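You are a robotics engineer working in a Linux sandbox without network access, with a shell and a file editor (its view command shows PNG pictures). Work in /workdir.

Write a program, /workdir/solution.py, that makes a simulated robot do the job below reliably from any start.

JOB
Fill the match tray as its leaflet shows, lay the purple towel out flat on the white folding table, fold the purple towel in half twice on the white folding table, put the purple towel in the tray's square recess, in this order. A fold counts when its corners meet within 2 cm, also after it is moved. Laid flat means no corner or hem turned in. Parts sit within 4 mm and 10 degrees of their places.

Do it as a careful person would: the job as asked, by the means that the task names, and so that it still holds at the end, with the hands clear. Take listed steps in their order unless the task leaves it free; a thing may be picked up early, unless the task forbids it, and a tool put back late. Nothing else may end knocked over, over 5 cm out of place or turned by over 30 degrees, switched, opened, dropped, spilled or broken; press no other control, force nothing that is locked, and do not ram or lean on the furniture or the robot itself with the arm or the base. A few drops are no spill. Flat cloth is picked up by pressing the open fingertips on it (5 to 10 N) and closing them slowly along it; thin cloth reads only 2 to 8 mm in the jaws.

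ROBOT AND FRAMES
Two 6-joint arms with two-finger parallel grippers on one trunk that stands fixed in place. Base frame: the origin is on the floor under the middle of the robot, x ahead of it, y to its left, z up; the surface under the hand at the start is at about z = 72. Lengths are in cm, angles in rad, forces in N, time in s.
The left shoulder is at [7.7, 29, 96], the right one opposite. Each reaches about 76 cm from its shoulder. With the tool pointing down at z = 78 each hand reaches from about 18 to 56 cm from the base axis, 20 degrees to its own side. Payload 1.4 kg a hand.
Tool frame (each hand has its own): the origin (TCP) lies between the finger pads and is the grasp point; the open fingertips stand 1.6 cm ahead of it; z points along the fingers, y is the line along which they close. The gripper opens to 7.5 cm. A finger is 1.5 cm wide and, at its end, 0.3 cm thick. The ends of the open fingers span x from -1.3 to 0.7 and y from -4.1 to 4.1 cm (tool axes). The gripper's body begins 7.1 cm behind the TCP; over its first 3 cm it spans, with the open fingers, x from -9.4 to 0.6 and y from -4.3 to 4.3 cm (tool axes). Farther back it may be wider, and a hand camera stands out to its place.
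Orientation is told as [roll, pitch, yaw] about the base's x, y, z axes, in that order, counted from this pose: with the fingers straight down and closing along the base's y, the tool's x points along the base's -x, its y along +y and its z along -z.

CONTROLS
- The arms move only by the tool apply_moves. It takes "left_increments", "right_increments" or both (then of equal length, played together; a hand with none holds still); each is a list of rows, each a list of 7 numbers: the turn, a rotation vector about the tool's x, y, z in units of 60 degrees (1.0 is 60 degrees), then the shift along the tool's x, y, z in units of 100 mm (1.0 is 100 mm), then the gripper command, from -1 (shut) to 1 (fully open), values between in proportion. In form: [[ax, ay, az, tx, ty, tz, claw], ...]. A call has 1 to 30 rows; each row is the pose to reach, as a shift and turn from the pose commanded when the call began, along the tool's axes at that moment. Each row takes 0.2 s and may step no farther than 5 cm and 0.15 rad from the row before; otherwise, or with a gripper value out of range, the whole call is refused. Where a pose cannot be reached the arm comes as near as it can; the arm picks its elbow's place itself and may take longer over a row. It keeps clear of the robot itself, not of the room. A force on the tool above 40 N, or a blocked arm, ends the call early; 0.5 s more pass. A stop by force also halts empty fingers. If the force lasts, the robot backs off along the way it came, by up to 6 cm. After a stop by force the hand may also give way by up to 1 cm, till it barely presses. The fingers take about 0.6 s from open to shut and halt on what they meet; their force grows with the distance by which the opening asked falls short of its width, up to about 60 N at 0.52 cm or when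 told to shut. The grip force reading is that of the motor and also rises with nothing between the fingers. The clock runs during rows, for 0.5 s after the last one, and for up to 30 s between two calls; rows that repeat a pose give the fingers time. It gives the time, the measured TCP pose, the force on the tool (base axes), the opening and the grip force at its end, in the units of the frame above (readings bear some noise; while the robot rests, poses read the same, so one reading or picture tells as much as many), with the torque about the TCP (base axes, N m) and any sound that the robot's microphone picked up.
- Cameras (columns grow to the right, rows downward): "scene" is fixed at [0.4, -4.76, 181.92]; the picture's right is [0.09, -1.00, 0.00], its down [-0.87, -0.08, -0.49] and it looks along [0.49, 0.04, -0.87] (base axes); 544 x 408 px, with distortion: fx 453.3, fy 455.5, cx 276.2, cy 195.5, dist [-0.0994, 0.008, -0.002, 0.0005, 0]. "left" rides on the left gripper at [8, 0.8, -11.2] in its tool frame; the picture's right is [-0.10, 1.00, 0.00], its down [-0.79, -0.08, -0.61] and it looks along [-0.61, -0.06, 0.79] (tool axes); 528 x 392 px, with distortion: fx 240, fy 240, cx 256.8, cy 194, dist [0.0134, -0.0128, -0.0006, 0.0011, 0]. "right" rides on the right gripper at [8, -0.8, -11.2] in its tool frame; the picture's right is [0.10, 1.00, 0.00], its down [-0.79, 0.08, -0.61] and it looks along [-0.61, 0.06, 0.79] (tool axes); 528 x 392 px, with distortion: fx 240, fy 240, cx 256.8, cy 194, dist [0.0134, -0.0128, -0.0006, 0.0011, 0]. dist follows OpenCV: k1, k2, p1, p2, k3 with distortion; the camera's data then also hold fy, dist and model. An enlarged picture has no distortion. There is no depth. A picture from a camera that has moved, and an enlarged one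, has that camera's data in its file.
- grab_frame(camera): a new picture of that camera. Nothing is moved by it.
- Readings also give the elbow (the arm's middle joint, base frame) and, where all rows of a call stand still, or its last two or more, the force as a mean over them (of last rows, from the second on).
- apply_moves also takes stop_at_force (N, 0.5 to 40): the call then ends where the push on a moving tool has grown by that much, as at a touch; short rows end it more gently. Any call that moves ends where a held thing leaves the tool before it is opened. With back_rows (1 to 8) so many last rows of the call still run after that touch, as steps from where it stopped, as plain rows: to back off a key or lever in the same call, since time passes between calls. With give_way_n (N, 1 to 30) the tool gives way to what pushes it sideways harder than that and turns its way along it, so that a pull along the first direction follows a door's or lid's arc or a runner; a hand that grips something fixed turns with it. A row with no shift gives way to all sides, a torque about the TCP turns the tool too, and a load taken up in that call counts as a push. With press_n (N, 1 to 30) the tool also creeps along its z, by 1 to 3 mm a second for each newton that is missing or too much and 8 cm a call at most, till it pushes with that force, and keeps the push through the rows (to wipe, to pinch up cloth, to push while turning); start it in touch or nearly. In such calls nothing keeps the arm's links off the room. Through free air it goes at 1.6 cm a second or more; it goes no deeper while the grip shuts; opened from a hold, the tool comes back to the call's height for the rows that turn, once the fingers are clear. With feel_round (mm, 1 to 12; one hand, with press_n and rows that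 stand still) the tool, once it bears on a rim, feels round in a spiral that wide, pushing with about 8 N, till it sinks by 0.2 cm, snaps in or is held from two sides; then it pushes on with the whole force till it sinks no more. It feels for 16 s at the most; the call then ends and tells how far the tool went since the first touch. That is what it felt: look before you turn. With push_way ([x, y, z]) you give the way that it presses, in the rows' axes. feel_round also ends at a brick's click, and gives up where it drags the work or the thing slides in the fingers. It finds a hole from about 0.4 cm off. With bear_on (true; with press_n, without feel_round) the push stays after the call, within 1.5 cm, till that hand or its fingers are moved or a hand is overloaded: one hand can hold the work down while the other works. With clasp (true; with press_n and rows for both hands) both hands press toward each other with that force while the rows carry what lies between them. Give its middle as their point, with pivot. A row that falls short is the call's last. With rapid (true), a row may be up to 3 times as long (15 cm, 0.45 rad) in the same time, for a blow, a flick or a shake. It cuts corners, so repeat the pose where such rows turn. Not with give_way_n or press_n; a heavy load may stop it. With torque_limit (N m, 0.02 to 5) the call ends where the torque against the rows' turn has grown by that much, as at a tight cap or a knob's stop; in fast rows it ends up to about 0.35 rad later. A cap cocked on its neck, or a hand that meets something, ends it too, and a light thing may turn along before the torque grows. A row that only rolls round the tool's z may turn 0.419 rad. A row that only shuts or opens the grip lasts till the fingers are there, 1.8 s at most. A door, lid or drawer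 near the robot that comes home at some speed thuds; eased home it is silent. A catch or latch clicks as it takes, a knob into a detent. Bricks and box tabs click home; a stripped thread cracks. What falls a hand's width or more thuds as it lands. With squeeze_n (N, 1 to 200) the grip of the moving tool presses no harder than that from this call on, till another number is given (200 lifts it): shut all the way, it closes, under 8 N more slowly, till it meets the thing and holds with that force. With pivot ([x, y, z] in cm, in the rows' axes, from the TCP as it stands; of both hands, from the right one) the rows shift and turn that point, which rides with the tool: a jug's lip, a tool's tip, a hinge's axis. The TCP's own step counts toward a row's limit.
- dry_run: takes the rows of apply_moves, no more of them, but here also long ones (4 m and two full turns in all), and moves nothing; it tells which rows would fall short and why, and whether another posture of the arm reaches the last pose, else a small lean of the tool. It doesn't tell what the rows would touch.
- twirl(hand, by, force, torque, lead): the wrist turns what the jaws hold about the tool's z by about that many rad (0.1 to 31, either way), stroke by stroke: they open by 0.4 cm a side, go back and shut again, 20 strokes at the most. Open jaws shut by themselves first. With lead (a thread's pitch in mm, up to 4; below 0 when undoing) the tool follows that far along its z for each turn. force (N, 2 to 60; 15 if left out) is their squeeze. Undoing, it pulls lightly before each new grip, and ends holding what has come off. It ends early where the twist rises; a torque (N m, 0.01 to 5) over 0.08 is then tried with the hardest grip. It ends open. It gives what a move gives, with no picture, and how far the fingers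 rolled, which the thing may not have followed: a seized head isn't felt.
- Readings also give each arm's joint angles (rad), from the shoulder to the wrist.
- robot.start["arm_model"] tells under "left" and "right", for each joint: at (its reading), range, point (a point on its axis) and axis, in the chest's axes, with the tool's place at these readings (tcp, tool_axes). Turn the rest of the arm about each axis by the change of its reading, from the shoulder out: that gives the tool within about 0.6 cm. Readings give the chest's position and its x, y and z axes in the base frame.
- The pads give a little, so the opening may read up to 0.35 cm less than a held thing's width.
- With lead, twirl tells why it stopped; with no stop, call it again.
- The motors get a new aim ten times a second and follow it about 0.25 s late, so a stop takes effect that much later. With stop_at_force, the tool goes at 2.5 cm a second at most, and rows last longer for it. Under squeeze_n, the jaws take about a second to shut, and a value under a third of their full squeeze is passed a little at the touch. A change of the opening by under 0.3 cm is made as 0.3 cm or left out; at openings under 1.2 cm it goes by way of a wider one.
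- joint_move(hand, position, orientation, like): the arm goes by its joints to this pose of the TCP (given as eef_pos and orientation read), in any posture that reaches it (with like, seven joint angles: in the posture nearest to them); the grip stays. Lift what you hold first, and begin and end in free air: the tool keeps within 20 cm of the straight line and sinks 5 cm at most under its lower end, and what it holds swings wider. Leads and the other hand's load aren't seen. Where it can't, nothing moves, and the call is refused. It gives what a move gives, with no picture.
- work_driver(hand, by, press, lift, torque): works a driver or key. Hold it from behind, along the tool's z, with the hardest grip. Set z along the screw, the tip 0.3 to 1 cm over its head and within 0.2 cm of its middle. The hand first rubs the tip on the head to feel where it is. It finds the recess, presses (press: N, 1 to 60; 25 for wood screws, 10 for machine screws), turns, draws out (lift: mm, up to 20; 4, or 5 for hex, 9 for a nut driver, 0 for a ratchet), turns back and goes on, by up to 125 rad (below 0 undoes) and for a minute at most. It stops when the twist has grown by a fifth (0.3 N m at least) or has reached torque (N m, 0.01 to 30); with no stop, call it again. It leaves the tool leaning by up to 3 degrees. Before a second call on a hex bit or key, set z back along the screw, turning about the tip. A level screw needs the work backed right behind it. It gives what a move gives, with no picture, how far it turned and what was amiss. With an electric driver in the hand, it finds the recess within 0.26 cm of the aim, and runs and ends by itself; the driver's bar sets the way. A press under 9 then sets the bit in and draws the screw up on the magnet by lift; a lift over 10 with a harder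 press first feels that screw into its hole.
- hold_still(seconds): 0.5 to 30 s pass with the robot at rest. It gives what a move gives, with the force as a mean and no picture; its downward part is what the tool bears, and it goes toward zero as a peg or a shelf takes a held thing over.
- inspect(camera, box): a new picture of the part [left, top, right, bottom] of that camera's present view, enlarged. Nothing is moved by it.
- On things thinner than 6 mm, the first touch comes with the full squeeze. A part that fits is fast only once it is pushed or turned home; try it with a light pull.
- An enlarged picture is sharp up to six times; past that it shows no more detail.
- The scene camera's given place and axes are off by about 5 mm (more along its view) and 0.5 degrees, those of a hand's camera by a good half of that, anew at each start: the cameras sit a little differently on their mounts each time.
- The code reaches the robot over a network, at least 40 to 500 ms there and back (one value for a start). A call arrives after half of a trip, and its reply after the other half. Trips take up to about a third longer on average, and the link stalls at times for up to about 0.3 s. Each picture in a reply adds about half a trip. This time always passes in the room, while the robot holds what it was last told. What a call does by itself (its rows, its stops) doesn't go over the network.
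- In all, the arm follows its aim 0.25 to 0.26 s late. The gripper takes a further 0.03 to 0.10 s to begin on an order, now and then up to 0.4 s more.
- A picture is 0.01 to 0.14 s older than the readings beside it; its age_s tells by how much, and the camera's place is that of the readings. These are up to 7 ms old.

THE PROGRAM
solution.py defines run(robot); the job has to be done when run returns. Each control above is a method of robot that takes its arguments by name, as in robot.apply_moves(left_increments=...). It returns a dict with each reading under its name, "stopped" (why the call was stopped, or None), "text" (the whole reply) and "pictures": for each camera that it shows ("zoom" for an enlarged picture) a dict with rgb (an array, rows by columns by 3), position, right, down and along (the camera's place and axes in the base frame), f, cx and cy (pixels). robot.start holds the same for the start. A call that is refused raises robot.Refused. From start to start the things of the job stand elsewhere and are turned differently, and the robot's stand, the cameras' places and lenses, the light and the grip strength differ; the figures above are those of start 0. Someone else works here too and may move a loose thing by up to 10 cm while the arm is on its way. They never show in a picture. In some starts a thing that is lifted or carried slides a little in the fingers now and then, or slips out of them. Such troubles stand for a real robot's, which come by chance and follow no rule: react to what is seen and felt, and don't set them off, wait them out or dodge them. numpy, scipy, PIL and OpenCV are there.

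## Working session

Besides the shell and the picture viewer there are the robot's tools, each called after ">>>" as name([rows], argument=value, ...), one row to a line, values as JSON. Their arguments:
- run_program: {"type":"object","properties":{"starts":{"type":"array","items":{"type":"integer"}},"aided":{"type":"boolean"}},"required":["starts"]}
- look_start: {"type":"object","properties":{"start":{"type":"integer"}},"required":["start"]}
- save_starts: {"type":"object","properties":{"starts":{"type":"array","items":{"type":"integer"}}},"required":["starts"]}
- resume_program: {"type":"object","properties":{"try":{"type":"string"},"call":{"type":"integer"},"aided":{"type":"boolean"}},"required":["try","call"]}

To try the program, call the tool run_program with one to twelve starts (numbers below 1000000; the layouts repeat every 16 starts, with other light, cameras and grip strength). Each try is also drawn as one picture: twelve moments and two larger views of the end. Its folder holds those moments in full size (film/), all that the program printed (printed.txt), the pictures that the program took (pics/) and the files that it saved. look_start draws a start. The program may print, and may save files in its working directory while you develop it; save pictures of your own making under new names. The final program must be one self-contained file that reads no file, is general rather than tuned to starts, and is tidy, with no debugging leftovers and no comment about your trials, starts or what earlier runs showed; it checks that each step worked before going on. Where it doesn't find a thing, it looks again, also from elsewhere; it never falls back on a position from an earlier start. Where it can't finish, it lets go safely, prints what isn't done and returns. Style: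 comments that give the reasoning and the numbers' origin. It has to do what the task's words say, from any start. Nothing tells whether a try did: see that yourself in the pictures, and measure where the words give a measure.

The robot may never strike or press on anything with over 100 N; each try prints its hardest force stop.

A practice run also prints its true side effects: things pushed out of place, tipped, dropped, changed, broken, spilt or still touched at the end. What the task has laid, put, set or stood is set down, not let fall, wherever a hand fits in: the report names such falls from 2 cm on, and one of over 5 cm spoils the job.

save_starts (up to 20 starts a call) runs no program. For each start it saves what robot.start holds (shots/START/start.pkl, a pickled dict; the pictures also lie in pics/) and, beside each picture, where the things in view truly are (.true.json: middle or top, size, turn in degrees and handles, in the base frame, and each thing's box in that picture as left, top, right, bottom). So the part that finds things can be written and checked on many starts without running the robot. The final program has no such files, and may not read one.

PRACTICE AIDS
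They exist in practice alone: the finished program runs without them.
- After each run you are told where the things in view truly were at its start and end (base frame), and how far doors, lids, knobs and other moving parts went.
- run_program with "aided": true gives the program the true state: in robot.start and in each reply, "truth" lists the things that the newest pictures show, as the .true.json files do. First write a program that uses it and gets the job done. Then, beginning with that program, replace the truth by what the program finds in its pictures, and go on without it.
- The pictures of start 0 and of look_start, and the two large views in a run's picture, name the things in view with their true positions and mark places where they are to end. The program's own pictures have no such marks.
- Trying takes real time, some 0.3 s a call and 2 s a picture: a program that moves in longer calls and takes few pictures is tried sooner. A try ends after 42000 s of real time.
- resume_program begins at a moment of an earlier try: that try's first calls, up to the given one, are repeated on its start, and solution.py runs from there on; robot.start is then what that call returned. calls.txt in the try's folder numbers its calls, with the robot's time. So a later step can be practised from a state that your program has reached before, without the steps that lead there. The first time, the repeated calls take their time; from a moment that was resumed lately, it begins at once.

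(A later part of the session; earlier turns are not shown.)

```bash
cd /workdir; cat src/60_outline.py src/70_cloth.py
```

```text
# ---------------------------------------------------------------------------------------------- seeing the towel

TOWEL, LAYER = 25.8, 0.55   # the towel's side and thickness, measured in pictures


def cross(a, b):
    return a[..., 0] * b[..., 1] - a[..., 1] * b[..., 0]


def line_through(points):
    """The best line through points in the plane: its middle, its way from first to last, and their scatter about it."""
    middle = points.mean(0)
    _, spread, axes = np.linalg.svd(points - middle, full_matrices=False)
    return middle, axes[0] * np.sign(axes[0] @ (points[-1] - points[0])), spread[1] / math.sqrt(len(points))


def square_about(middle, half, yaw=0.0, count=2):
    """A grid of count by count points that fills a level square."""
    shares = np.linspace(-half, half, count)
    return middle + np.array([(x, y, 0) for x in shares for y in shares]) @ rot([0, 0, yaw]).T


def towel_middle(view):
    """The middle of the largest purple patch in a picture, as a list of one point or of none."""
    chart = Chart((10, -70), (85, 80), 0.5)
    mask = (chart.draw(view, purple(view), TABLE + 1.0) > 0.5).astype(np.uint8)
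    blobs = cv2.findContours(mask, cv2.RETR_EXTERNAL, cv2.CHAIN_APPROX_SIMPLE)[0]
    area, middle = max(map(hull_area, blobs), key=lambda blob: blob[0], default=(0, None))
    return [at(chart.places(middle), TABLE)] if area * chart.cell ** 2 > 25 else []


class Outline:
    """The towel's footprint around middle: points 1 mm apart, counter-clockwise, and which of them are in plain sight."""

    def __init__(self, views, middle, half, layers=1):
        chart, self.ground, self.layers = Chart(middle - half, middle + half, 0.07), middle[2], layers
        cloth = unseen = 1.0
        # A place lies under the cloth if its foot and its top look purple in every picture that shows them.
        # That leaves out the cloth's sides, and much of what a heap hides behind itself.
        levels = self.ground + 0.05, self.ground + layers * LAYER
        for view in views:
            tint, hidden = purple(view), cv2.dilate(view.hidden, np.ones((5, 5), np.uint8)).astype(np.float32)
            blind = np.maximum(*(chart.draw(view, hidden, z, 1.0) for z in levels))
            cloth = np.minimum(cloth, np.maximum(blind, np.minimum(*(chart.draw(view, tint, z) for z in levels))))
            unseen = np.minimum(unseen, blind)
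        unseen[[0, -1]] = unseen[:, [0, -1]] = 1
        mask = ((cloth > 0.5) & (unseen < 0.5)).astype(np.uint8)
        contours = cv2.findContours(mask, cv2.RETR_EXTERNAL, cv2.CHAIN_APPROX_NONE)[0]
        contour = max(contours, key=cv2.contourArea, default=np.zeros((1, 1, 2), np.int32))
        rough = gaussian_filter1d(chart.places(contour[:, 0]), 1.0, axis=0, mode='wrap')
        way = np.r_[0, np.linalg.norm(np.diff(rough, axis=0), axis=1).cumsum()]
        self.points = np.array([np.interp(np.arange(0, way[-1] + 0.05, 0.1), way, k) for k in rough.T]).T
        self.seen = sample(cv2.dilate(unseen, np.ones((5, 5), np.uint8)), chart.pixels(self.points)) == 0
        self.area, self.middle = cv2.contourArea(contour) * chart.cell ** 2, at(self.points.mean(0), self.ground)
        tangents = np.roll(self.points, -3, 0) - np.roll(self.points, 3, 0)
        self.normals = tangents[:, ::-1] * [1, -1] / np.maximum(np.linalg.norm(tangents, axis=1, keepdims=True), 1e-6)

    def rim(self, point, outward):
        """How far beyond a point lies the edge that faces outward; None if none is seen within 2.5 cm."""
        offsets = self.points - point[:2]
        beyond = offsets @ outward[:2]
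        near = self.seen & (abs(cross(offsets, outward)) < 0.6) & (abs(beyond) < 2.5) & (self.normals @ outward[:2] > 0.7)
        return float(np.median(beyond[near])) if near.sum() > 3 else None

    def locate(self, point, sides, aside=0.0):
        """Finds a corner or a place on a hem again near where it is expected, given which ways its edges face; or None.

        With aside, the first edge is measured that far from the corner, and the second may be out of sight.
        """
        for back in 3.0, 1.4:
            steps = []
            for side, distance in zip(sides, (aside or back, back)):
                steps.append(self.rim(point - distance * (sum(sides) - side), side))
                point = point + (steps[-1] or 0.0) * side
        return None if None in steps[:1 if aside else 2] else point

    def oblong(self):
        """The corners of the straight-sided figure that the towel makes, counter-clockwise; None if it makes none.

        A corner that is turned in by 2 cm each way leaves the figure's corner 1.4 cm outside the cloth.
        """
        if self.area < 80:
            return None
        box = cv2.boxPoints(cv2.minAreaRect(self.points.astype(np.float32))).astype(float)
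        box = box[::int(np.sign(cross(box[1] - box[0], box[2] - box[1])))]
        lines = []
        for a, b in zip(box, np.roll(box, -1, 0)):
            share = (self.points - a) @ (b - a) / norm(b - a) ** 2
            own = self.seen & (abs(share - 0.5) < 0.42) & (cross(self.normals, unit(b - a)) > 0.7)
            if own.sum() < 3 * norm(b - a):
                return None
            lines.append(line_through(self.points[own]))
        corners = np.array([a + u * cross(b - a, v) / cross(u, v)
                            for (a, u, _), (b, v, _) in zip(lines, lines[1:] + lines[:1])])
        self.missing = np.linalg.norm(self.points[:, None] - corners, axis=-1).min(0).max()
        self.wavy = max(line[2] for line in lines)
        # In a stack each layer has its own corners, which makes the figure less neat.
        neat = self.missing < 0.95 + 0.2 * self.layers and self.wavy < 0.33 + 0.07 * self.layers
        return np.c_[corners, np.full(4, self.ground)] if neat else None

    def tips(self):
        """Where the outline comes to a point, as {index: (likeness to one of the towel's corners, place, sides)}.

        Folds make such points too, but theirs are rounded, or are not square.
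        """
        points, count, found = self.points, len(self.points), {}
        before, after = (np.roll(points, k, 0) - points for k in (9, -9))
        angle = np.arctan2(cross(after, before), (after * before).sum(1)) % (2 * math.pi)
        for i in np.flatnonzero((angle == minimum_filter1d(angle, 25, mode='wrap')) & (angle < 150 * DEG)):
            legs = [(i + sign * np.arange(3, 17)) % count for sign in (1, -1)]
            if self.seen[np.r_[i, legs[0][:8], legs[1][:8]]].all():
                (a, u, bent_a), (b, v, bent_b) = (line_through(points[leg]) for leg in legs)
                blunt = norm(a + u * cross(b - a, v) / max(cross(u, v), 0.2) - points[i])
                askew = math.asin(np.clip(u @ v, -1, 1))
                likeness = math.exp(-(askew / (18 * DEG)) ** 2 - (blunt / 0.25) ** 2 - ((bent_a + bent_b) / 0.06) ** 2)
                found[i] = likeness, at(points[i], self.ground), [toward(heading(-u - v) + k * math.pi / 4) for k in (1, -1)]
        return found

    def hem(self, start, sense):
        """For how many points the outline runs straight from one of them, forward (sense 1) or backward (-1)."""
        run = self.points[(start + sense * np.arange(round(10 * TOWEL) + 15)) % len(self.points)] - self.points[start]
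        # A hem that lies flat bows by 3 percent at most.
        return next((n - 5 for n in range(30, len(run), 5)
                     if abs(cross(run[:n], unit(run[n]))).max() > 0.3 + 0.002 * n), len(run))


# ----------------------------------------------------------------------------------------------- handling cloth

# By the number of layers: how far inside the rim the inner finger presses, and how much higher than on one layer it
# stands there. Bent up into the jaws, each layer falls 0.5 to 0.9 cm short of the one above, so a stack needs more bite.
BITE, RISE = {1: 2.7, 2: 3.5, 4: 4.3}, {1: 0.0, 2: 0.45, 4: 1.3}
BESIDE = 0.6        # the outer finger comes down this far outside the rim
SQUASHED = 0.3      # what one layer reads in the shut jaws, and under a pressing fingertip
PRESS = 6.5         # N; the task asks for 5 to 10
HOVER = 6.0         # from this height a hand's camera sees 2.5 cm past the place where the fingers will come down


class Mishap(Exception):
    """The cloth was not caught or has slipped, or an arm was stopped on its way."""


def pad(R):
    """The point, in the tool's axes, where the shut fingertips meet the table."""
    return np.array([0.1 + 0.55 * np.clip(-R[2, 0] / 0.15, -1, 1), 0.0, TIP])


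def tip_pose(arm, point, R):
    R = arm.eased(point - R @ pad(R), R)
    return point - R @ pad(R), R


def tip_of(arm):
    p, R, _ = arm.pose
    return p + R @ pad(R)


class Grasp:
    """A place where the jaws straddle the cloth's rim: a corner or a spot on a hem, with the ways that the edges face.

    With aside, the fingers take the first of a corner's edges that far from the corner.
    """

    def __init__(self, point, sides, layers=1, aside=0.0):
        self.point, self.sides, self.layers, self.aside = point, sides, layers, aside
        self.inward = -unit(sides[0] if aside else sum(sides))
        self.yaw = heading(self.inward) + math.pi / 2       # of a hand that closes straight across the rim
        self.wide, self.shut = BITE[layers] + BESIDE, layers * SQUASHED
        self.rim = point - aside * sides[-1]
        self.spot = self.rim + BITE[layers] * self.inward   # where the inner finger presses

    def shifted(self, step):
        return Grasp(self.point + step, self.sides, self.layers, self.aside)

    def finger(self, R, opening):
        """The inner fingertip, which is the one on the cloth, in the tool's axes."""
        return pad(R) + [0, math.copysign(opening / 2, R[:, 1] @ self.inward), 0]

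    def pose(self, R, opening, lift=0.0):
        """The tool's pose with the inner fingertip on the cloth, given the hand's axes with level jaws.

        On a stack the hand rolls, so that the outer fingertip still reaches the table and gets under the last layer.
        """
        way, rise = math.copysign(1, R[:, 1] @ self.inward) * R[:, 1], RISE[self.layers]
        rolled = rot(math.asin(rise / max(opening, rise + 1.3)) * np.cross(way, UP)) @ R
        # Jaws that are askew to a corner's diagonal still have to cross it inside the cloth.
        shift = 1.7 * (self.inward - (self.inward @ way) * way) if len(self.sides) == 2 and not self.aside else 0.0
        inner = self.rim + shift + BITE[self.layers] * way + (rise + SQUASHED + lift) * UP
        return inner - rolled @ self.finger(R, opening), rolled

    def held(self, R):
        """The shut fingertips' place and the tool's axes."""
        p, rolled = self.pose(R, self.shut)
        return p + rolled @ pad(rolled), rolled

    def stances(self, table, arm, freedom):
        """How an arm can pinch here, within freedom (degrees) of closing straight across: (cost, turn, tilt, axes)."""
        body = gripper_points(arm, self.wide)
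        upper = np.tile(body[:, 2] < -4, 3)
        for turn, tilt in itertools.product(range(0, 360, 10), (-15, -7, 2, 10, 18, 25, 31, 36, 41)):
            askew, R = abs(wrap(turn, 180)), attitude(self.yaw + turn * DEG, tilt * DEG)
            if askew > freedom or arm.slack(*self.pose(R, self.wide)) < 0.05:
                continue
            poses = [self.pose(R, self.wide), self.pose(R, self.shut), self.pose(R, self.wide, HOVER)]
            slack, points = min(arm.slack(*pose) for pose in poses), np.concatenate([p + body @ axes.T for p, axes in poses])
            # All but the fingers stay above the ball rest, which is 1.2 cm high, and the tray.
            room = min(table.clearance(points, None, False), table.clearance(points[upper]) - 0.9)
            if slack > 0.05 and room > 0.6:
                yield askew / 40 + ((tilt - 10) / 26) ** 2 + 2 * max(0, 0.25 - slack) + max(0, 1.2 - room), turn, tilt, R

    def found_by(self, rig, arm):
        """The same grasp, measured again by a hand that is over it; None if that hand doesn't see the rim there."""
        outline = Outline([rig.look(arm, [self.point, self.rim], 5.5)], self.rim, 7.0 + self.aside / 2, self.layers)
        point = outline.locate(self.point, self.sides, self.aside)
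        if point is None:
            # A corner that is not square, or half hidden by the heap, still shows as the rim's outermost point.
            offsets = outline.points[outline.seen] - self.rim[:2]
            near = offsets[np.linalg.norm(offsets, axis=1) < 1.5]
            if not len(near):
                return None
            point = self.point + at(near[(near @ self.inward[:2] + 0.5 * np.linalg.norm(near, axis=1)).argmin()], 0)
        return self.shifted(point - self.point)


def apart(poses, margin=3.0):
    """Whether two arms in these poses, {arm: (place, axes)}, keep clear; the robot's own guard sets in at up to 3 cm."""
    if len(poses) < 2 or math.dist(*(pose[0] for pose in poses.values())) > 45:
        return True
    clouds = []
    for arm, (p, R, *_) in poses.items():
        joints = arm.skeleton(arm.joints(p, R)[0])[0]
        clouds.append(np.r_[np.linspace(joints[1], joints[2], 6), joints[3:4], p + gripper_points(arm, 3.0) @ R.T])
    radii = np.where(np.arange(len(clouds[0])) < 7, 5.0, 0.0)     # the forearm and the wrist are 10 cm thick
    return (cdist(*clouds) - radii - radii[:, None]).min() > margin


def passable(table, curve):
    """Whether the arms can take the fingertips along curve(t) -> {arm: (point, axes)}."""
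    for t in np.linspace(1, 0.1, 10):
        poses = {arm: tip_pose(arm, *stop) for arm, stop in curve(t).items()}
        if not apart(poses, 2.5) or any(
                arm.slack(p, R) < -0.01 or table.clearance(p + gripper_points(arm, 0.0) @ R.T, None, False) < 0.6
                for arm, (p, R) in poses.items()):
            return False
    return True


def cheapest(options, count):
    """The cheapest ways to pick one option, (cost, ...), for each arm, {arm: options}: (cost, {arm: the rest of it})."""
    picks = heapq.nsmallest(count, itertools.product(*options.values()), key=lambda pick: sum(one[0] for one in pick))
    return [(sum(one[0] for one in pick), {arm: one[1:] for arm, one in zip(options, pick)}) for pick in picks]


def transfer(table, starts, ends, route, freedom, leeway, mirrored=False):
    """The best way to pinch the cloth at starts and lay it down at ends, each {arm: Grasp}, or None.

    The hands turn as the cloth does and keep their tilt, within leeway (degrees); in a fold, mirrored, it passes under the other finger.
    route makes the curve between the fingertips' poses at both ends. Returns (cost, first axes, last axes).
    """
    def clear(grasps, choices, count):
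        """A few of the cheapest choices in which the arms keep apart, low and lifted."""
        return itertools.islice(((cost, pick) for cost, pick in cheapest(choices, count) if all(
            apart({arm: grasps[arm].pose(pick[arm][0], grasps[arm].shut, lift) for arm in pick}) for lift in (0, HOVER))),
            0, count // 50, 3)

    options = {}
    for arm, start in starts.items():
        firsts, options[arm] = list(start.stances(table, arm, freedom)), []
        lasts = list(ends[arm].stances(table, arm, freedom + leeway)) if firsts else []
        for cost, turn, tilt, R in firsts:
            twists = [math.hypot(wrap(last[1] - (180 - turn if mirrored else turn), 360), last[2] - tilt) for last in lasts]
            # The hand takes the shorter way round, which must not lead through the stop of its roll joint.
            onward = [(0.6 * last[0] + twist / 30, last[3]) for last, twist in zip(lasts, twists) if twist <= leeway
                      and abs(swivel(arm, ends[arm].point, last[3]) - swivel(arm, start.point, R)) < 170 * DEG]
            if onward:
                options[arm].append((cost + min(one[0] for one in onward), R, onward))
        if not options[arm]:
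            return None
    for cost, pick in clear(starts, options, 1800):
        for _, last in clear(ends, {arm: onward for arm, (_, onward) in pick.items()}, 600):
            axes = [{arm: one[0] for arm, one in choice.items()} for choice in (pick, last)]
            held = [{arm: grasps[arm].held(R) for arm, R in each.items()} for grasps, each in zip((starts, ends), axes)]
            if passable(table, route(*held)):
                return cost, *axes
    return None


def swivel(arm, point, R):
    """The hand's yaw, counted on through the turret and the roll joint without ever wrapping round."""
    radial = heading(point - SHOULDER[arm.side])
    return radial + wrap(hand_yaw(R) - radial)


def blend(R0, R1, t):
    return R0 @ rot(t * rotvec(R0.T @ R1))


def follow(rig, curve, rows, start=0.0, end=1.0):
    """Takes the fingertips that hold the cloth along a curve, or a part of it."""
    stops = [curve(start + t * (end - start)) for t in ease(np.arange(1, rows + 1) / rows)]
    paths = {arm: [(*tip_pose(arm, *stop[arm]), 0.0) for stop in stops] for arm in stops[0]}
    if rig.move(paths, touching=True) or any(arm.gap < SQUASHED / 2 or norm(tip_of(arm) - point) > 3
                                             for arm, (point, _) in stops[-1].items()):
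        raise Mishap


def in_step(stops, step):
    """Rows that take several arms to their stops, {arm: (place, axes, opening)}, in the same time."""
    count = max(len(arm.path(stop, step=step, rows=2)) for arm, stop in stops.items())
    return {arm: arm.path(stop, step=step, rows=count) for arm, stop in stops.items()}


def trim(rig, stops):
    """Takes out the last millimetres by which friction leaves the arms off their stops."""
    for _ in range(2):
        if all(norm(arm.pose[0] - stop[0]) < 0.17 for arm, stop in stops.items()):
            break
        rig.move(in_step(stops, 0.4), touching=True)


def approach(rig, stops):
    """Brings the hands to their stops over the cloth: together, or else one after the other."""
    rig.park(*(arm for arm in rig.arms.values() if len(stops) == 2 or arm not in stops))
    for arm in stops:
        rig.renew(arm)
    paths = {arm: rig.over(arm, *stop) for arm, stop in stops.items()}
    longest = max(map(len, paths.values()))
    for late in None, *stops:
        waits = {arm: longest - len(rows) if late is None else longest * (arm is late) for arm, rows in paths.items()}
        timed = {arm: [arm.pose] * waits[arm] + rows for arm, rows in paths.items()}
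        if all(apart({arm: rows[min(i, len(rows) - 1)] for arm, rows in timed.items()}, 2.5) for i in range(2 * longest)):
            if not rig.move(timed):
                return
            break
    raise Mishap


def pinch(rig, grasps, axes):
    """Hovers, looks, presses the open fingertips on the cloth and closes them slowly.

    The inner finger stays where it is and the outer one sweeps the rim up against it, so the towel isn't dragged.
    Returns for each arm the step from the grasp's point, as its camera saw it, to where the inner finger came down.
    """
    def stops(opening, lift):
        return {arm: (*grasp.pose(axes[arm], max(opening, grasp.shut), lift), opening) for arm, grasp in grasps.items()}

    def pressing(arm, opening, share):
        return (*arm.pushing(*stops(opening, 0.0)[arm][:2], -share * (PRESS + 0.8 * (like.layers - 1)) * UP), opening)

    like = next(iter(grasps.values()))
    approach(rig, stops(like.wide, HOVER))
    grasps = {arm: grasp.found_by(rig, arm) for arm, grasp in grasps.items()}
    if None in grasps.values():
        raise Mishap
    rig.move(in_step(stops(like.wide, 1.3), 1.6), touching=True)
    trim(rig, stops(like.wide, 1.3))
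    rig.move(in_step(stops(like.wide, 0.3), 0.4), touching=True)
    rig.move({arm: [pressing(arm, like.wide, share) for share in (0, 0.35, 0.7, 1)] for arm in grasps}, touching=True)
    bites = {arm: at(arm.pose[0] + arm.pose[1] @ grasp.finger(axes[arm], like.wide) - grasp.point, 0.0)
             for arm, grasp in grasps.items()}
    # The gripper takes steps of 3 mm or more only, and none under 1.2 cm but the last.
    last = max(1.3, like.shut + 0.4)
    openings = [*np.linspace(like.wide, last, int((like.wide - last) / 0.33) + 1)[1:], 0.0, 0.0, 0.0]
    if rig.move({arm: [pressing(arm, opening, 1) for opening in openings] for arm in grasps}, True, squeeze_n=200):
        raise Mishap
    return bites


def release(rig, grasps, axes):
    """The pinch in reverse: one finger stays on the cloth while the other backs away, so that the rim can unroll."""
    like = next(iter(grasps.values()))
    openings = np.arange(max(1.3, like.shut + 0.5), like.wide + 0.9, 0.45)
    rig.move({arm: [(*grasp.pose(axes[arm], opening), opening) for opening in openings] for arm, grasp in grasps.items()},
             touching=True)
    rig.move(in_step({arm: (*grasp.pose(axes[arm], openings[-1], HOVER), openings[-1]) for arm, grasp in grasps.items()}, 1.5))
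```

```bash
cd /workdir; cat src/80_towel.py src/90_main.py
```

```text
# ------------------------------------------------------------------------------------------ the towel's three steps

HANG = 25.5     # fingertips this high over the table hold the towel by two corners just clear of it
# In the second fold the inner layer takes the shorter way, and ends pi * LAYER or a little more, 2 cm, past the outer
# one. So the first fold sets its upper layer this far toward the end that stays, which shares that out between both ends.
SHEAR = 0.95
ASIDE = 5.0     # a pinch leaves a crease that would curl a corner for good, so hems are pinched this far from their ends


class Figure:
    """The towel lying as an oblong, with the axes ahead and left that are nearest to the robot's own."""

    def __init__(self, corners):
        self.middle = corners.mean(0)
        edges = np.roll(corners, -1, 0) - corners
        self.ahead = max((unit(k * (edges[i] - edges[i + 2])) for i in (0, 1) for k in (1, -1)), key=lambda way: way[0])
        self.left = np.cross(UP, self.ahead)
        self.corners = {(i, j): corners[(corners @ (i * self.ahead + j * self.left)).argmax()]
                        for i in (1, -1) for j in (1, -1)}
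        self.depths = [norm(self.corners[1, j] - self.corners[-1, j]) for j in (1, -1)]
        self.widths = [norm(self.corners[i, 1] - self.corners[i, -1]) for i in (1, -1)]

    @staticmethod
    def upright(middle, half, yaw):
        return Figure(square_about(middle, half, yaw)[[0, 2, 3, 1]])

    def hem(self, i, j, aside=ASIDE, edges=2):
        """The grasp on the far (i = 1) or near (-1) hem, beside its left (j = 1) or right (-1) corner."""
        return Grasp(self.corners[i, j], [i * self.ahead, j * self.left][:edges], 1, aside)

    def side(self, j, layers):
        """The grasp in the middle of a stack's left or right side."""
        return Grasp(self.corners[-1, j], [j * self.left, -self.ahead], layers, np.mean(self.depths) / 2)

    def shows(self, folds):
        """Whether its size is that of the towel after so many folds. A fold that is 2 cm off adds 1 cm to the half."""
        whole, half = (TOWEL - 1.4, TOWEL + 2.0), (TOWEL / 2 - 1.3, TOWEL / 2 + 1.6)
        return all(low < size < high for sizes, (low, high) in
                   ((self.depths, half if folds else whole), (self.widths, half if folds == 2 else whole)) for size in sizes)


class Towel:
    """The work on the towel. folds tells how far it has got: None, 0 (laid flat), 1 or 2."""

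    def __init__(self, table):
        self.table, self.rig = table, table.rig
        self.hands = dict(zip(self.rig.arms.values(), (1, -1)))     # each arm's own side
        self.middle, self.folds, self.tried = table.tray.point(10, 30, TABLE), None, []
        self.site = self.find_site()

    def find_site(self):
        """The place for the flat towel: on bare table, clear of the shelf, each corner in easy reach of its arm."""
        table, rig = self.table, self.rig
        area = table.tray.point(0, 44, TABLE)
        views = list(itertools.islice(table.views_of(area, 42), 1))
        rig.park(*self.hands, clear=square_about(area, 16))
        chart, room = bare_table(rig.look(), *views, towel_too=True)

        def cost(site):
            points = square_about(at(site, TABLE), TOWEL / 2, site[2], 9)
            reach = max(norm(points[i, :2] - SHOULDER[side][:2]) for i, side in ((80, 'left'), (72, 'right')))
            return (3 * max(0, 2.5 - sample(room, chart.pixels(points)).min()) + 0.3 * max(0, reach - 54)
                    + 2 * max(0, reach - 61) + max(0, 26.5 - points[:, 0].min()) + 3 * abs(site[2])
                    + max(0, table.first_tray.local(points)[:, 0].max() + 5 - LEAFLET))

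        x, y, yaw = min(itertools.product(range(36, 48), range(-10, 36), np.arange(-40, 41, 8) * DEG), key=cost)
        return Figure.upright(np.array([x, y, TABLE]), TOWEL / 2, yaw)

    def see(self):
        """The towel's figure, if it lies as an oblong, and the holds for spreading it.

        The hands' cameras help out where the scene camera shows neither a whole oblong nor a good hold.
        """
        table, rig, holds = self.table, self.rig, []
        rig.park(*self.hands, clear=square_about(self.middle, 16))
        found = towel_middle(rig.look())
        for arm in self.hands:
            found = found or search_with_hand(rig, arm, towel_middle)
        if not found:
            raise Trouble('the towel was not found')
        self.middle = found[0]
        for view in itertools.chain([rig.look(None, square_about(self.middle, 17), 2.0)], table.views_of(self.middle, 42, 20)):
            view.hidden = table.covered(view, table.parts)
            outline = Outline([view], self.middle, 28, 2 ** (self.folds or 0))
            corners = outline.oblong()
            holds += self.holds_for(outline)
            if corners is not None and outline.seen.mean() > 0.93:
                return Figure(corners), holds
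            if self.folds is None and outline.seen.all() and outline.area < 580 and max(holds, default=[0])[0] > 0.5:
                break
        return None, holds

    # ---- laying it flat

    def holds_for(self, outline):
        """Pairs of grasps by which the towel may open out, and single ones, as (promise, a tie-break, grasps).

        Best are two corners with a straight hem between them, then a corner and the other end of what shows of its
        hem. Either leaves the two trailing corners free for the next round. Where the hands would be in each other's
        way, one of them can first tow that corner into reach. What has been tried promises less.
        """
        tips = outline.tips()
        grasps = {i: Grasp(place, sides) for i, (_, place, sides) in tips.items()}
        count, options = len(outline.points), []
        for i, (likeness, corner, _) in tips.items():
            options.append((0.05 * likeness, [grasps[i]]))
            for j in tips:
                between = grasps[j].point - corner
                if i < j and 12 < norm(between) < TOWEL + 1.5:
                    # Neighbouring corners have the cloth to one side of them; a hold across the middle leaves it doubled.
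                    aside = min(1.0, abs(cross(unit(between), outline.middle - corner)) / 4)
                    options.append((0.4 * (likeness + 0.1) * (tips[j][0] + 0.1) * aside ** 2, [grasps[i], grasps[j]]))
            for sense in 1, -1:
                run = outline.hem(i, sense)
                if run < 100:
                    continue
                spot = at(outline.points[(i + sense * min(run - 15, round(10 * (TOWEL - ASIDE)))) % count], TABLE)
                along = unit(spot - corner)
                outward = sense * np.cross(along, UP)
                # A short hem has to leave room for both hands.
                first = Grasp(corner, [outward, -along], 1, np.interp(run, (140, 200), (3.0, ASIDE)))
                options += [(likeness * run / 330, [first, Grasp(spot, [outward])]), (likeness * run / 450, [first])]
                end = min(tips, key=lambda j: abs(sense * (j - i) % count - run))
                if sense == 1 and run > 220 and abs((end - i) % count - run) < 25:
                    options.append((1.5 * math.sqrt((likeness + 0.05) * (tips[end][0] + 0.05)),
                                    [first, Grasp(tips[end][1], [outward, along], 1, ASIDE)]))
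        return [(promise * 0.6 ** sum(norm(grasp.spot - old) < 4 for grasp in hold for old in self.tried), id(hold), hold)
                for promise, hold in options]

    def plan_spread(self, hold):
        """How the hands can take the towel by these grasps and lay it on the site, never turning it over; or None.

        Returns (cost, their first axes, their last axes, the grasps, the grasps at the end, the way of the laying).
        """
        site, options = self.site, []
        for arms in itertools.permutations(self.hands, len(hold)):
            starts = {arm: hold[arms.index(arm)] for arm in self.hands if arm in arms}
            left, right = (list(starts.values())[i].point for i in (0, -1))
            # Cloth on the robot's side of the hands is laid down outward, the hands ending at the far edge.
            i = 1 if cross(left - right, self.middle - right) > 0 else -1
            ends = {arm: site.hem(i, self.hands[arm], start.aside, len(start.sides)) for arm, start in starts.items()}
            way = i * site.ahead
            if len(hold) == 1:
                pull = ends[arms[0]].point - left
                plan = norm(pull) > 10 and transfer(self.table, starts, ends, self.towing, 50, 60)
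                extra = 4 * unit(pull) @ hold[0].inward     # a tow back across the heap would only roll it over
            else:
                # The hands stay as far apart as they are. One that holds a plain hem takes all of the shortfall.
                loose = [arm for arm, grasp in starts.items() if len(grasp.sides) == 1] or list(starts)
                shortfall = np.subtract(*(math.dist(*(grasp.spot for grasp in each.values())) for each in (ends, starts)))
                for arm in loose:
                    ends[arm] = ends[arm].shifted(-shortfall / len(loose) * self.hands[arm] * site.left)
                plan, extra = transfer(self.table, starts, ends, functools.partial(self.raising, way), 50, 90), 0.0
            if plan:
                options.append((plan[0] + extra, *plan[1:], starts, ends, way))
        return min(options, key=lambda option: option[0], default=None)

    @staticmethod
    def towing(starts, ends):
        """The curve that drags the heap over the table by one corner; sideways at first, to get round the ball rest."""
        return lambda t: {arm: (start + (ends[arm][0] - start) * [t ** 1.6, t, t] + min(2.0, 20 * t, 20 - 20 * t) * UP,
                                blend(R, ends[arm][1], t)) for arm, (start, R) in starts.items()}

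    @staticmethod
    def raising(way, starts, ends):
        """The curve from the pinches up to where the towel hangs, ready to be laid down along way to the ends."""
        (middle, across), (goal, onward) = (
            (np.mean(points, 0), (points[0] - points[-1]) * [1, 1, 0])
            for points in ([point for point, _ in stops.values()] for stops in (starts, ends)))
        # The laying is 31 cm long, so that it drags the towel's trailing edge straight; the shelf may cut it short.
        goal = goal - min(31.0, (goal[0] - 20.5) / max(way[0], 0.1)) * way
        turn = wrap(heading(onward) - heading(across))

        def curve(t):
            centre = at(middle + t * t * (goal - middle), middle[2] + (TABLE + HANG - middle[2]) * t * (2 - t))
            return {arm: (centre + sign * (0.5 - 0.02 * t) * rot([0, 0, t * t * turn]) @ across,
                          blend(starts[arm][1], ends[arm][1], t)) for arm, sign in zip(starts, (1, -1))}

        return curve

    def spread(self, holds):
        """One round of laying flat, by the most promising hold that the arms can take."""
        rig = self.rig
        plan = next(filter(None, (self.plan_spread(hold) for *_, hold in sorted(holds, reverse=True))), None)
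        if plan is None:
            raise Trouble('no place on the towel could be reached')
        _, first, last, starts, ends, way = plan
        self.tried += 2 * [grasp.spot for grasp in starts.values()]
        pinch(rig, starts, first)
        stops = {arm: ends[arm].held(R) for arm, R in last.items()}
        route = self.towing if len(starts) == 1 else functools.partial(self.raising, way)
        curve = route({arm: (tip_of(arm), arm.pose[1]) for arm in starts}, stops)
        follow(rig, curve, 4, 0.0, 0.08)
        self.tried = []
        follow(rig, curve, 18, 0.08)
        if len(starts) == 2:
            self.lay(curve(1.0), stops)
            self.tried = [tip_of(arm) for arm in ends]
        self.middle = self.site.middle
        release(rig, {arm: end.shifted(tip_of(arm) - stops[arm][0]) for arm, end in ends.items()}, last)

    def lay(self, aloft, stops):
        """Pulls the hanging towel taut, and lays it down, dragging it after the hands to their stops."""
        top, goal = (np.mean([point for point, _ in each.values()], 0) for each in (aloft, stops))

        def hands(centre, span):
            return {arm: (centre + self.hands[arm] * span / 2 * self.site.left, R) for arm, (_, R) in stops.items()}

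        span = asked = math.dist(*map(tip_of, stops))
        # The arms are springs: once the cloth is taut they lag, and 8 mm of that is a pull of 2 to 4 N.
        while asked - span < 0.8 and asked < TOWEL + 2:
            asked += 1.3
            follow(self.rig, lambda t: hands(top, span + t * (asked - span)), 3)
            span = math.dist(*map(tip_of, stops))
        # The trailing edge first brushes the table, which flips a curled corner back before it can be caught under.
        follow(self.rig, lambda t: hands(at(top + min(1.0, t / 0.9) * (goal - top),
                                            TABLE + np.interp(t, (0, 0.3, 0.86, 1), (HANG, HANG - 5, 1.3, 0.5))), span), 26)

    # ---- folding it

    @staticmethod
    def arch(starts, ends):
        """The curve of a fold. It rises at 55 degrees: any steeper, it would pull the half that stays after it."""
        return lambda t: {arm: (start + t * (ends[arm][0] - start)
                                + 0.45 * norm(ends[arm][0] - start) * math.sin(math.pi * t) * UP, blend(R, ends[arm][1], t))
                          for arm, (start, R) in starts.items()}

    def fold(self, figure):
        """Folds the far half onto the near one with both hands, or then the right half onto the left one with one hand.

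        The pinched spot goes to its mirror image. Returns False if the arms can't do that where the towel lies.
        """
        rig, ahead, left = self.rig, figure.ahead, figure.left
        if self.folds == 0:
            starts, targets = ({arm: figure.hem(i, j) for arm, j in self.hands.items()} for i in (1, -1))
            # Cloth doesn't shear, so the upper layer can only be set aside by turning it about the crease's middle.
            across, aims = ahead, {arm: SHEAR * (j * (1 - 2 * ASIDE / TOWEL) * ahead + (1 - 2 * BITE[1] / TOWEL) * left) for arm, j in self.hands.items()}
        else:
            arm = rig.arms['left']
            starts, targets = {arm: figure.side(-1, 2)}, {arm: figure.side(1, 2)}
            across, aims = left, {arm: 0.4 * left}
        lift = (2 ** self.folds * LAYER + 0.15) * UP
        plan = transfer(self.table, starts, {arm: target.shifted(lift) for arm, target in targets.items()}, self.arch,
                        20, 9, mirrored=True)
        if not plan:
            return False
        _, first, last = plan
        bites = pinch(rig, starts, first)
        held = {arm: (tip_of(arm), arm.pose[1]) for arm in starts}

        def ends():
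            result = {}
            for arm, target in targets.items():
                p, R = target.pose(last[arm], target.shut)
                spot = target.point + bites[arm] - 2 * (bites[arm] @ across) * across + aims[arm]
                result[arm] = target.shifted(at(spot - p - R @ target.finger(last[arm], target.shut), 0.0) + lift)
            return result

        def curve():
            return self.arch(held, {arm: end.held(last[arm]) for arm, end in ends().items()})

        follow(rig, curve(), 4, 0.0, 0.1)
        follow(rig, curve(), 16, 0.1, 0.8)
        targets = {arm: target.found_by(rig, arm) or target for arm, target in targets.items()}
        follow(rig, curve(), 7, 0.8, 0.98)
        trim(rig, {arm: (*end.pose(last[arm], end.shut), 0.0) for arm, end in ends().items()})
        release(rig, ends(), last)
        self.folds += 1
        return True

    # ---- putting it in the tray

    @staticmethod
    def sledging(first, last, starts, ends):
        """The curve that draws the packet along behind its raised edge, setting out along first and arriving along last.

        Hanging free, its layers would swing apart. 4.5 cm up, the leading edge clears the ball rest and the tray's rim.
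        """
        (arm, (origin, R0)), (goal, R1) = *starts.items(), *ends.values()
        length = norm(goal - origin)
        knots = np.array([origin, origin + length / 4 * first, goal - length / 2 * last, goal])

        def curve(t):
            place = np.array([(1 - t) ** 3, 3 * t * (1 - t) ** 2, 3 * t * t * (1 - t), t ** 3]) @ knots
            rise = min(1.0, norm((place - origin)[:2]) / 3, norm((place - goal)[:2]) / 7)
            return {arm: (at(place, place[2] + rise * (TABLE + 4.5 - place[2])), blend(R0, R1, min(1.0, t / 0.75)))}

        return curve

    def stow(self, figure):
        """Takes the packet by its last crease, where no layer can slip out or shift, and lays it in the recess."""
        table, rig, arm = self.table, self.rig, self.rig.arms['right']
        pose = table.lookout(arm, table.tray.point(0, 0), 34)
        if pose:
            rig.go(arm, *pose, OPEN)
            table.update_tray(arm)
        tray, start = table.tray, figure.side(-1, 4)
        turn = rot([0, 0, wrap(tray.yaw - heading(figure.ahead))])
        end = Grasp(tray.point(RECESS_U, 0, TRAY_FLOOR) + turn @ (start.point - figure.middle),
                    [turn @ side for side in start.sides], 4, start.aside)
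        route = functools.partial(self.sledging, -start.inward, -end.inward)
        plan = transfer(table, {arm: start}, {arm: end}, route, 20, 30)
        if not plan:
            raise Trouble('the recess is out of reach')
        _, first, last = plan
        pinch(rig, {arm: start}, first)
        curve = route({arm: (tip_of(arm), arm.pose[1])}, {arm: end.held(last[arm])})
        follow(rig, curve, 6, 0.0, 0.1)
        follow(rig, curve, 30, 0.1)
        release(rig, {arm: end}, last)
        self.middle = tray.point(RECESS_U, 0, TRAY_FLOOR)

    def stowed(self):
        """Whether a hand's picture shows the packet inside the recess, no larger than it should be."""
        for view in self.table.views_of(self.middle, 30, 13):
            outline = Outline([self.table.measure_tray(view) or view], self.middle, 16, 4)
            if outline.area > 100 and outline.seen.mean() > 0.9:
                inside = self.table.tray.local(np.c_[outline.points, np.zeros(len(outline.points))])[:, :2] - (RECESS_U, 0)
                sizes = cv2.minAreaRect(outline.points.astype(np.float32))[1]
                return (abs(inside) < np.add(RECESS_HALF, 0.3)).all() and max(sizes) < TOWEL / 2 + 3
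        return False

    def put_down(self):
        """After a mishap: whatever the shut jaws may still hold is laid down across the site, and let go."""
        rig, site = self.rig, self.site
        arms = [arm for arm in self.hands if arm.opening == 0]
        if not arms:
            return
        tips = {arm: tip_of(arm) for arm in arms}
        middle = np.mean(list(tips.values()), 0)
        if middle[2] > TABLE + 7:
            side = math.copysign(1, (middle - site.middle) @ site.ahead)
            for place in at(site.middle + 5 * side * site.ahead, middle[2]), at(site.middle - 8 * side * site.ahead, TABLE + 2):
                rig.move(in_step({arm: (*tip_pose(arm, at(tips[arm] - middle + place, place[2]), arm.pose[1]), 0.0)
                                  for arm in arms}, 2.0), touching=True)
        else:
            rig.move(in_step({arm: (*tip_pose(arm, at(tips[arm], min(tips[arm][2], TABLE + 3)), arm.pose[1]), 0.0)
                              for arm in arms}, 1.0), touching=True)
        rig.grip({arm: 4.5 for arm in arms})
        rig.move(in_step({arm: (*tip_pose(arm, tip_of(arm) + HOVER * UP, arm.pose[1]), 4.5) for arm in arms}, 1.5))

    def work(self):
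        """Looks, and does the next step that the towel's shape allows. A shape that is wrong is laid flat anew."""
        for _ in range(ROUNDS):
            figure, holds = self.see()
            self.folds = next((folds for folds in (self.folds or 0, 0) if figure and figure.shows(folds)), None)
            try:
                if self.folds == 2:
                    self.stow(figure)
                    if self.stowed():
                        return
                elif self.folds is None or not self.fold(figure):
                    self.folds = None
                    self.spread(holds)
            except (Mishap, self.rig.robot.Refused):
                self.put_down()
        raise Trouble('the towel would not ' + ('lie flat' if self.folds is None else 'stay folded'))


ROUNDS = 16


# ------------------------------------------------------------------------------------------------------ the job

STEPS = ('fill the tray', 'lay the towel flat', 'fold it in half', 'fold it in half again', 'put it in the recess')


def review(table):
    """Looks into the tray once more. A part that no picture shows in its seat counts as not seated again."""
    unseen = table.parts
    views = itertools.chain(*(table.views_of(table.tray.point(u, 0), 30, 16) for u in (10, 15)))
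    while unseen and (view := next(views, None)):
        unseen = [part for part in unseen if not check_seated(table, view, part)]
    for part in unseen:
        part.centre, part.likeness = None, 0.0
    return not unseen


def run(robot):
    rig, towel, undone = Rig(robot), None, STEPS
    try:
        table = Table(rig, calibrate(rig))
        fill_tray(table)
        undone, towel = STEPS[1:], Towel(table)
        towel.work()
        undone, towel = STEPS[:1], None
        if not review(table):
            fill_tray(table)
        print('The job is done.')
    except (Trouble, robot.Refused) as trouble:
        if towel and towel.folds is not None:
            undone = undone[towel.folds + 1:]
        print(f'Stopped, because {trouble}. Not done: {", ".join(undone)}.')
    rig.park(*rig.arms.values())
```

```bash
cd /workdir; cat src/dev2.py tmp/hooks.py tmp/e8.py tmp/x0.py tmp/x3.py; cat build.sh; cat tmp/ed.py
```

```text
# ---- development hooks (logging only)
import pickle as _pk, time as _tm, os as _os, sys as _sys, traceback as _tb
np.set_printoptions(precision=2, suppress=True, linewidth=190)
class D:
    t0=_tm.time(); n=0; truth={}; rig=None; time=0; tag=''; f=None
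START=int(_os.getcwd().rsplit('start',1)[-1]) if 'start' in _os.getcwd() else -1
def log(*a):
    if D.f is None: D.f=open('dev.txt','a',buffering=1)
    print('[%6.1f %4d p%d]'%(D.time,_tm.time()-D.t0,D.n),*[round(float(x),3) if isinstance(x,(float,np.floating)) else x for x in a],file=D.f)
class _Spy:
    def __init__(s,robot):
        s._r=robot; s.start=robot.start; s.Refused=robot.Refused; s._note(robot.start)
    def _note(s,r):
        D.time=r.get('time',D.time)
        for t in r.get('truth') or []: D.truth[t['name']]=t
        if r.get('stopped'): log('STOPPED',r['stopped'])
        D.last=r
        return r
    def __getattr__(s,k):
        f=getattr(s._r,k)
        return lambda **kw: s._note(f(**kw))
_init=Rig.__init__
def _i(self,robot):
    _init(self,_Spy(robot)); D.rig=self
Rig.__init__=_i
_look=Rig.look
def _l(self,arm=None,*a,**k):
    v=_look(self,arm,*a,**k)
    _os.makedirs('v',exist_ok=True)
    white=arm.white if arm else self.white
    d={k:x for k,x in v.__dict__.items() if k not in('rgb','hsv','smooth','hidden')}
    d.update(png=cv2.imencode('.png',np.round(v.rgb*white).astype('u1'))[1],hid=cv2.imencode('.png',v.hidden)[1],white=white,cam=arm.side if arm else 'scene',
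             tag=D.tag or _sys._getframe(1).f_code.co_name,truth=dict(D.truth),time=D.time,
             arms={s:dict(read=x.read,offset=x.offset,shift=x.shift,eye=x.eye,eye_axes=x.eye_axes,gap=x.gap,opening=x.opening,force=x.force) for s,x in self.arms.items()})
    _pk.dump(d,open('v/%03d.pkl'%D.n,'wb')); v.number=D.n; D.n+=1
    return v
Rig.look=_l
NAMES={'white ball':'white match ball','red ball':'red match ball','yellow ball':'yellow match ball','blue chalk':'blue match chalk','green chalk':'green match chalk','timer':'sand shot timer','pick':'capped tip pick','shaper':'round tip shaper'}
def spy(owner,name,fmt=None):
    f=owner[name] if isinstance(owner,dict) else getattr(owner,name)
    def g(*a,**k):
        try: r=f(*a,**k)
        except Exception as e:
            log(name,'RAISED',repr(e)); raise
        try: log(name,*(fmt(r,*a,**k) if fmt else [r]))
        except IndexError: pass
        except Exception as e: log(name,"fmt error",repr(e))
        return r
    if isinstance(owner,dict): owner[name]=g
    else: setattr(owner,name,g)
G=globals()
spy(Tray,'fit',lambda r,s,v,*a:['q',r[1],'dc',r[0].c-v.c,'dR',rotvec(r[0].R@v.R.T)/DEG])
spy(G,'fingertips',lambda r,rig,arm:[arm.side,r and (r[2]-r[0].project(r[1])).ravel()/r[0].scale(r[1][0])])
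spy(G,'adjust',lambda r,rig,*a:['tray',r.centre,r.yaw/DEG,*[(a.offset/DEG,a.shift,a.eye) for a in rig.arms.values()]])
def _terr(part,c):
    t=D.truth.get(NAMES[part.name]); return None if t is None or c is None else np.array(c)-t['centre']
spy(G,'plan',lambda r,t,p:[p.name,'cost',r[0],r[1].side,'take yaw/tilt',heading(-r[2][:,0])/DEG,math.asin(r[2][2,0]*-1)/DEG,'seat' if r[4] is None else r[4],'put',heading(-r[3][:,0])/DEG,math.asin(r[3][2,0]*-1)/DEG])
spy(G,'close_look',lambda r,t,a,p:[r,p.centre,'vs truth',_terr(p,p.centre)])
spy(G,'take_part',lambda r,t,a,p,R:[r and r[0],'gap',a.gap])
spy(G,'sight_seat',lambda r,t,a,p,h:['foot off',p.centre-p.height/2*p.axes[:,2]-r[0],'true',_trueoff(p)-p.height/2*(p.axes[:,2]-UP)-1.4*UP,'lean',p.axes[:2,2]/DEG])
spy(G,'seat_in_pocket',lambda r,t,a,p,h,*k:[r,'foot z',(a.pose[0]+a.pose[1]@h[0])[2]-p.height/2-TRAY_TOP,'F',a.force])
_move=Rig.move
def _m(self,paths,*a,**k):
    r=_move(self,paths,*a,**k);f=_sys._getframe(1)
    if f.f_code.co_name=='push':
        L=f.f_back.f_locals;log('      push',np.array([L['low'],L['aside'],UP])@(L['where']()-L['mouth']),'F',np.array([L['low'],L['aside'],UP])@L['arm'].force)
    return r
Rig.move=_m
spy(G,'check_seated',lambda r,t,a,p:[r,'true off',_trueoff(p),D.truth.get(NAMES[p.name],{}).get('tilt')])
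spy(Table,'search',lambda r,t,w:[[(p.name,round(p.likeness,2),None if p.centre is None else round(norm(_terr(p,p.centre)[:2]),1) if _terr(p,p.centre) is not None else '?') for p in w]])
def _trueoff(p):
    T=D.truth.get('wooden match tray');t=D.truth.get(NAMES[p.name])
    return None if not(T and t) else np.array(t['centre'])-p.seat(Tray(*T['centre'][:2],(T['yaw']+90)*DEG))
_play=Rig.play
def _p(self,tracks,touching,options):
    r=_play(self,tracks,touching,options)
    if r: log('PLAY STOP',r,[(a.side,a.pose[0],t[-1][0]) for a,t in tracks.items()])
    return r
Rig.play=_p
_pfit=Part.fit
def _pf(self,view,c,ax,*a):
    r=_pfit(self,view,c,ax,*a)
    if _sys._getframe(1).f_code.co_name not in('pale_sightings','<genexpr>'): log('   pfit',self.name,'q',r[2],'d',r[0]-c)
    return r
Part.fit=_pf

def tw(): return D.truth.get('purple towel',{})
def own(): return np.array(tw().get('own_corners',np.zeros((4,3))),float)
def tilt_of(R): return round(hand_yaw(R)/DEG),round(math.asin(-R[2,0])/DEG)
def spread4():
    o=own();return 'maxH %.2f max3 %.2f'%(max(norm((a-b)[:2]) for a in o for b in o),max(norm(a-b) for a in o for b in o))
def corners_line(): return ['open',tw().get('lies_open',0),'top',tw().get('top_z'),own().tolist(),spread4()]
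_oblong=Outline.oblong
def _ob(r):
    c=_oblong(r);f=c is not None and Figure(c);o=own()
    log('   outline area %.0f seen %.2f miss %.2f wavy %.2f'%(r.area,r.seen.mean(),getattr(r,'missing',9),getattr(r,'wavy',9)),f and (np.array(f.depths),np.array(f.widths)),
        'err',f and np.array([np.linalg.norm((o-k)[:,:2],axis=1).min() for k in c]))
    return c
Outline.oblong=_ob
spy(Towel,'see',lambda r,s:['folds',s.folds,bool(r[0]),[round(h[0],2) for h in sorted(r[1],reverse=True)[:4]],'\n      TRUE',*corners_line()])
spy(Towel,'find_site',lambda r,s:[r.middle,heading(r.ahead)/DEG])
spy(Towel,'plan_spread',lambda r,s,h:[[(len(g.sides),g.point[:2]) for g in h],r and ['cost',round(float(r[0]),1),'way',r[5][0].round(1),[(a.side,tilt_of(r[1][a]),tilt_of(r[2][a])) for a in r[1]]]])
spy(Grasp,'found_by',lambda r,s,rig,arm:[arm.side,s.point,r and r.point-s.point,'to true',r and (lambda d:d[np.linalg.norm(d[:,:2],axis=1).argmin()])(own()-r.point)])
spy(G,'pinch',lambda r,rig,g,ax:[[(a.side,tilt_of(ax[a]),'gap',round(a.gap,2),'tip',tip_of(a),'bite',r[a]) for a in r]])
spy(G,'follow',lambda r,rig,curve,rows,start=0,end=1.:[rows,[(a.side[0],tip_of(a),'off',tip_of(a)-s[0],round(a.gap,2)) for a,s in curve(end).items()]])
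spy(Towel,'fold');spy(Towel,'put_down');spy(Towel,'spread');spy(G,'review')
spy(Towel,'stowed',lambda r,s:[r,'END',s.table.tray.local(own()).round(1).tolist(),spread4(),'top',tw().get('top_z'),'\n     CORNERS',*corners_line()])
_move2=Rig.move
def _m2(self,paths,*a,**k):
    r=_move2(self,paths,*a,**k);f=_sys._getframe(1)
    if f.f_code.co_name in('pinch','release'):
        for arm in paths:
            g=f.f_locals['grasps'][arm];R=f.f_locals['axes'][arm];p,Q,_=arm.pose
            fi=g.finger(R,arm.gap);fo=fi*[1,-1,1];i,o=p+Q@fi-g.point,p+Q@fo-g.point
            log('      ',f.f_code.co_name,arm.side[0],'inner %.2f z %.2f outer %.2f z %.2f gap %.2f'%(i@g.inward,i[2],o@g.inward,o[2],arm.gap),'F',arm.force)
    return r
Rig.move=_m2
_follow=follow
def follow(rig,curve,rows,start=0.,end=1.):
    _follow(rig,curve,rows,start,end)
    who=_sys._getframe(1).f_code.co_name
    if SHOTS and (who=='stow' or who=='fold' and rows in(4,7) or who=='spread' and rows in(18,)):
        D.tag=who+' %d'%rows
        arms=list(curve(0))
        if who=='stow' or who=='fold': [rig.look(a,[tip_of(a)],8) for a in arms]
        if who!='fold' and rows>10: rig.look(None,[tip_of(a)-8*UP for a in arms],20)
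        D.tag='';log('   own',own().tolist(),spread4())
SHOTS=True
def packet():
    """corner offsets in the packet's frame (x toward the fold-1 crease, y away from the fold-2 crease), top to bottom"""
    o=own();m=o.mean(0);d=unit((np.array(tw()['centre'])-m)*[1,1,0]);A=rot([0,0,heading(d)+math.pi/4])
    p=(o[np.argsort(-o[:,2])]-[0,0,72.3])@A
    return 'PACKET '+' '.join('[%.1f %.1f %.1f]'%tuple(q-p[-1]*[1,1,0]) for q in p)+' '+spread4()
spy(G,'transfer',lambda r,t,s,e,route,*a,**k:[bool(r),getattr(route,'args',[''])[0]] if _sys._getframe(2).f_code.co_name!='plan_spread' else [][0])

CLOTH_ONLY=(4,5,12,20,21,28,36,37,44,52,53,60)
ROUNDS=9
if START in CLOTH_ONLY:
    def fill_tray(table): table.search(table.parts)
    def review(table): return True
_run=run
def run(robot):
    try: _run(robot)
    except Exception as e:
        log(_tb.format_exc()); print('error',repr(e))
    D.rig.look();log('FINAL CORNERS',*corners_line());print(spread4())

# ---- resume harness
def revive(robot,run,start,n):
    class F: pass
    f=F();f.start=_pk.load(open('/workdir/shots/%d/start.pkl'%start,'rb'));f.Refused=robot.Refused
    rig=Rig(f);rig.robot=_Spy(robot)
    d=_pk.load(open('/workdir/runs/%03d_start%d/v/%03d.pkl'%(run,start,n),'rb'));assert d['cam']=='scene'
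    rig.scene.c,rig.scene.R=d['c'],d['R']
    for s,a in rig.arms.items():
        for k in('offset','shift','eye','eye_axes','opening'): setattr(a,k,d['arms'][s][k])
    rig.take(rig.robot.hold_still(seconds=0.5))
    for a in rig.arms.values(): a.command=forward(a.side,a.read);rig.renew(a)
    t=d['truth']['wooden match tray'];tray=Tray(*t['centre'][:2],(t['yaw']+90)*DEG);table=Table(rig,tray)
    for p in table.parts: p.centre,p.axes,p.seated=p.seat(tray),tray.axes,True
    w=Towel.__new__(Towel);w.table,w.rig=table,rig;w.hands=dict(zip(rig.arms.values(),(1,-1)));w.tried=[];w.folds=None
    w.middle=at(d['truth']['purple towel']['centre'],TABLE);w.site=Figure.upright(w.middle,TOWEL/2,0.)
    return w
def peek(rig,label,arm=None,point=None):
    D.tag=label
    if arm: rig.look(arm,[tip_of(arm) if point is None else point],7)
    else: rig.look()
    D.tag='';log('PEEK',label,own().tolist())
    return own()
def run(robot):
    try: experiment(robot)
    except Exception as e: log(_tb.format_exc());print('error',repr(e))

RUN=int(_os.getcwd().rsplit('/',1)[-1][:3])
CAP=[30*DEG];UNROLL=[0.]
def _pose(self,R,opening,lift=0.0):
    way,rise=math.copysign(1,R[:,1]@self.inward)*R[:,1],RISE[self.layers]
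    rolled=rot(min(CAP[0],math.asin(min(1,rise/max(opening,.1))))*np.cross(way,UP))@R
    inner=self.rim+BITE[self.layers]*way+(rise+SQUASHED+lift)*UP
    return inner-rolled@self.finger(R,opening),rolled
Grasp.pose=_pose
_sl=Towel.sledging
def sl(first,last,starts,ends):
    c=_sl(first,last,starts,ends)
    return lambda t:{a:(p,rot(UNROLL[0]*np.interp(t,(0,.04,.97,1),(0,1,1,0))*np.cross(first,UP))@R) for a,(p,R) in c(t).items()}
Towel.sledging=staticmethod(sl)
_pinch=pinch
def pinch(rig,g,ax):
    r=_pinch(rig,g,ax);peek(rig,'pinched',list(g)[0]);return r
def experiment(robot):
    w=revive(robot,21,10,16);w.folds=2
    fig,_=w.see();log(packet())
    if RUN==22: BITE[4]=2.8;CAP[0]=45*DEG
    if RUN==23: BITE[4]=3.3;UNROLL[0]=30*DEG
    w.stow(fig)
    w.stowed();log(packet())
    print(packet())
#!/bin/bash
# usage: build.sh files...
cat "$@" > /workdir/solution.py
def sub(path,old,new,count=1):
    path='/workdir/src/'+path;s=open(path).read()
    assert old in s,(path,old[:60])
    open(path,'w').write(s.replace(old,new) if count==0 else s.replace(old,new,count))
def between(path,a,b,new):
    path='/workdir/src/'+path;s=open(path).read();i=s.index(a);j=s.index(b,i) if b else len(s)
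    open(path,'w').write(s[:i]+new+s[j:])
B,R,T,P,F,C,M,DV='10_base.py','20_rig.py','30_tray.py','40_parts.py','50_fill.py','60_cloth.py','90_main.py','dev2.py'
```

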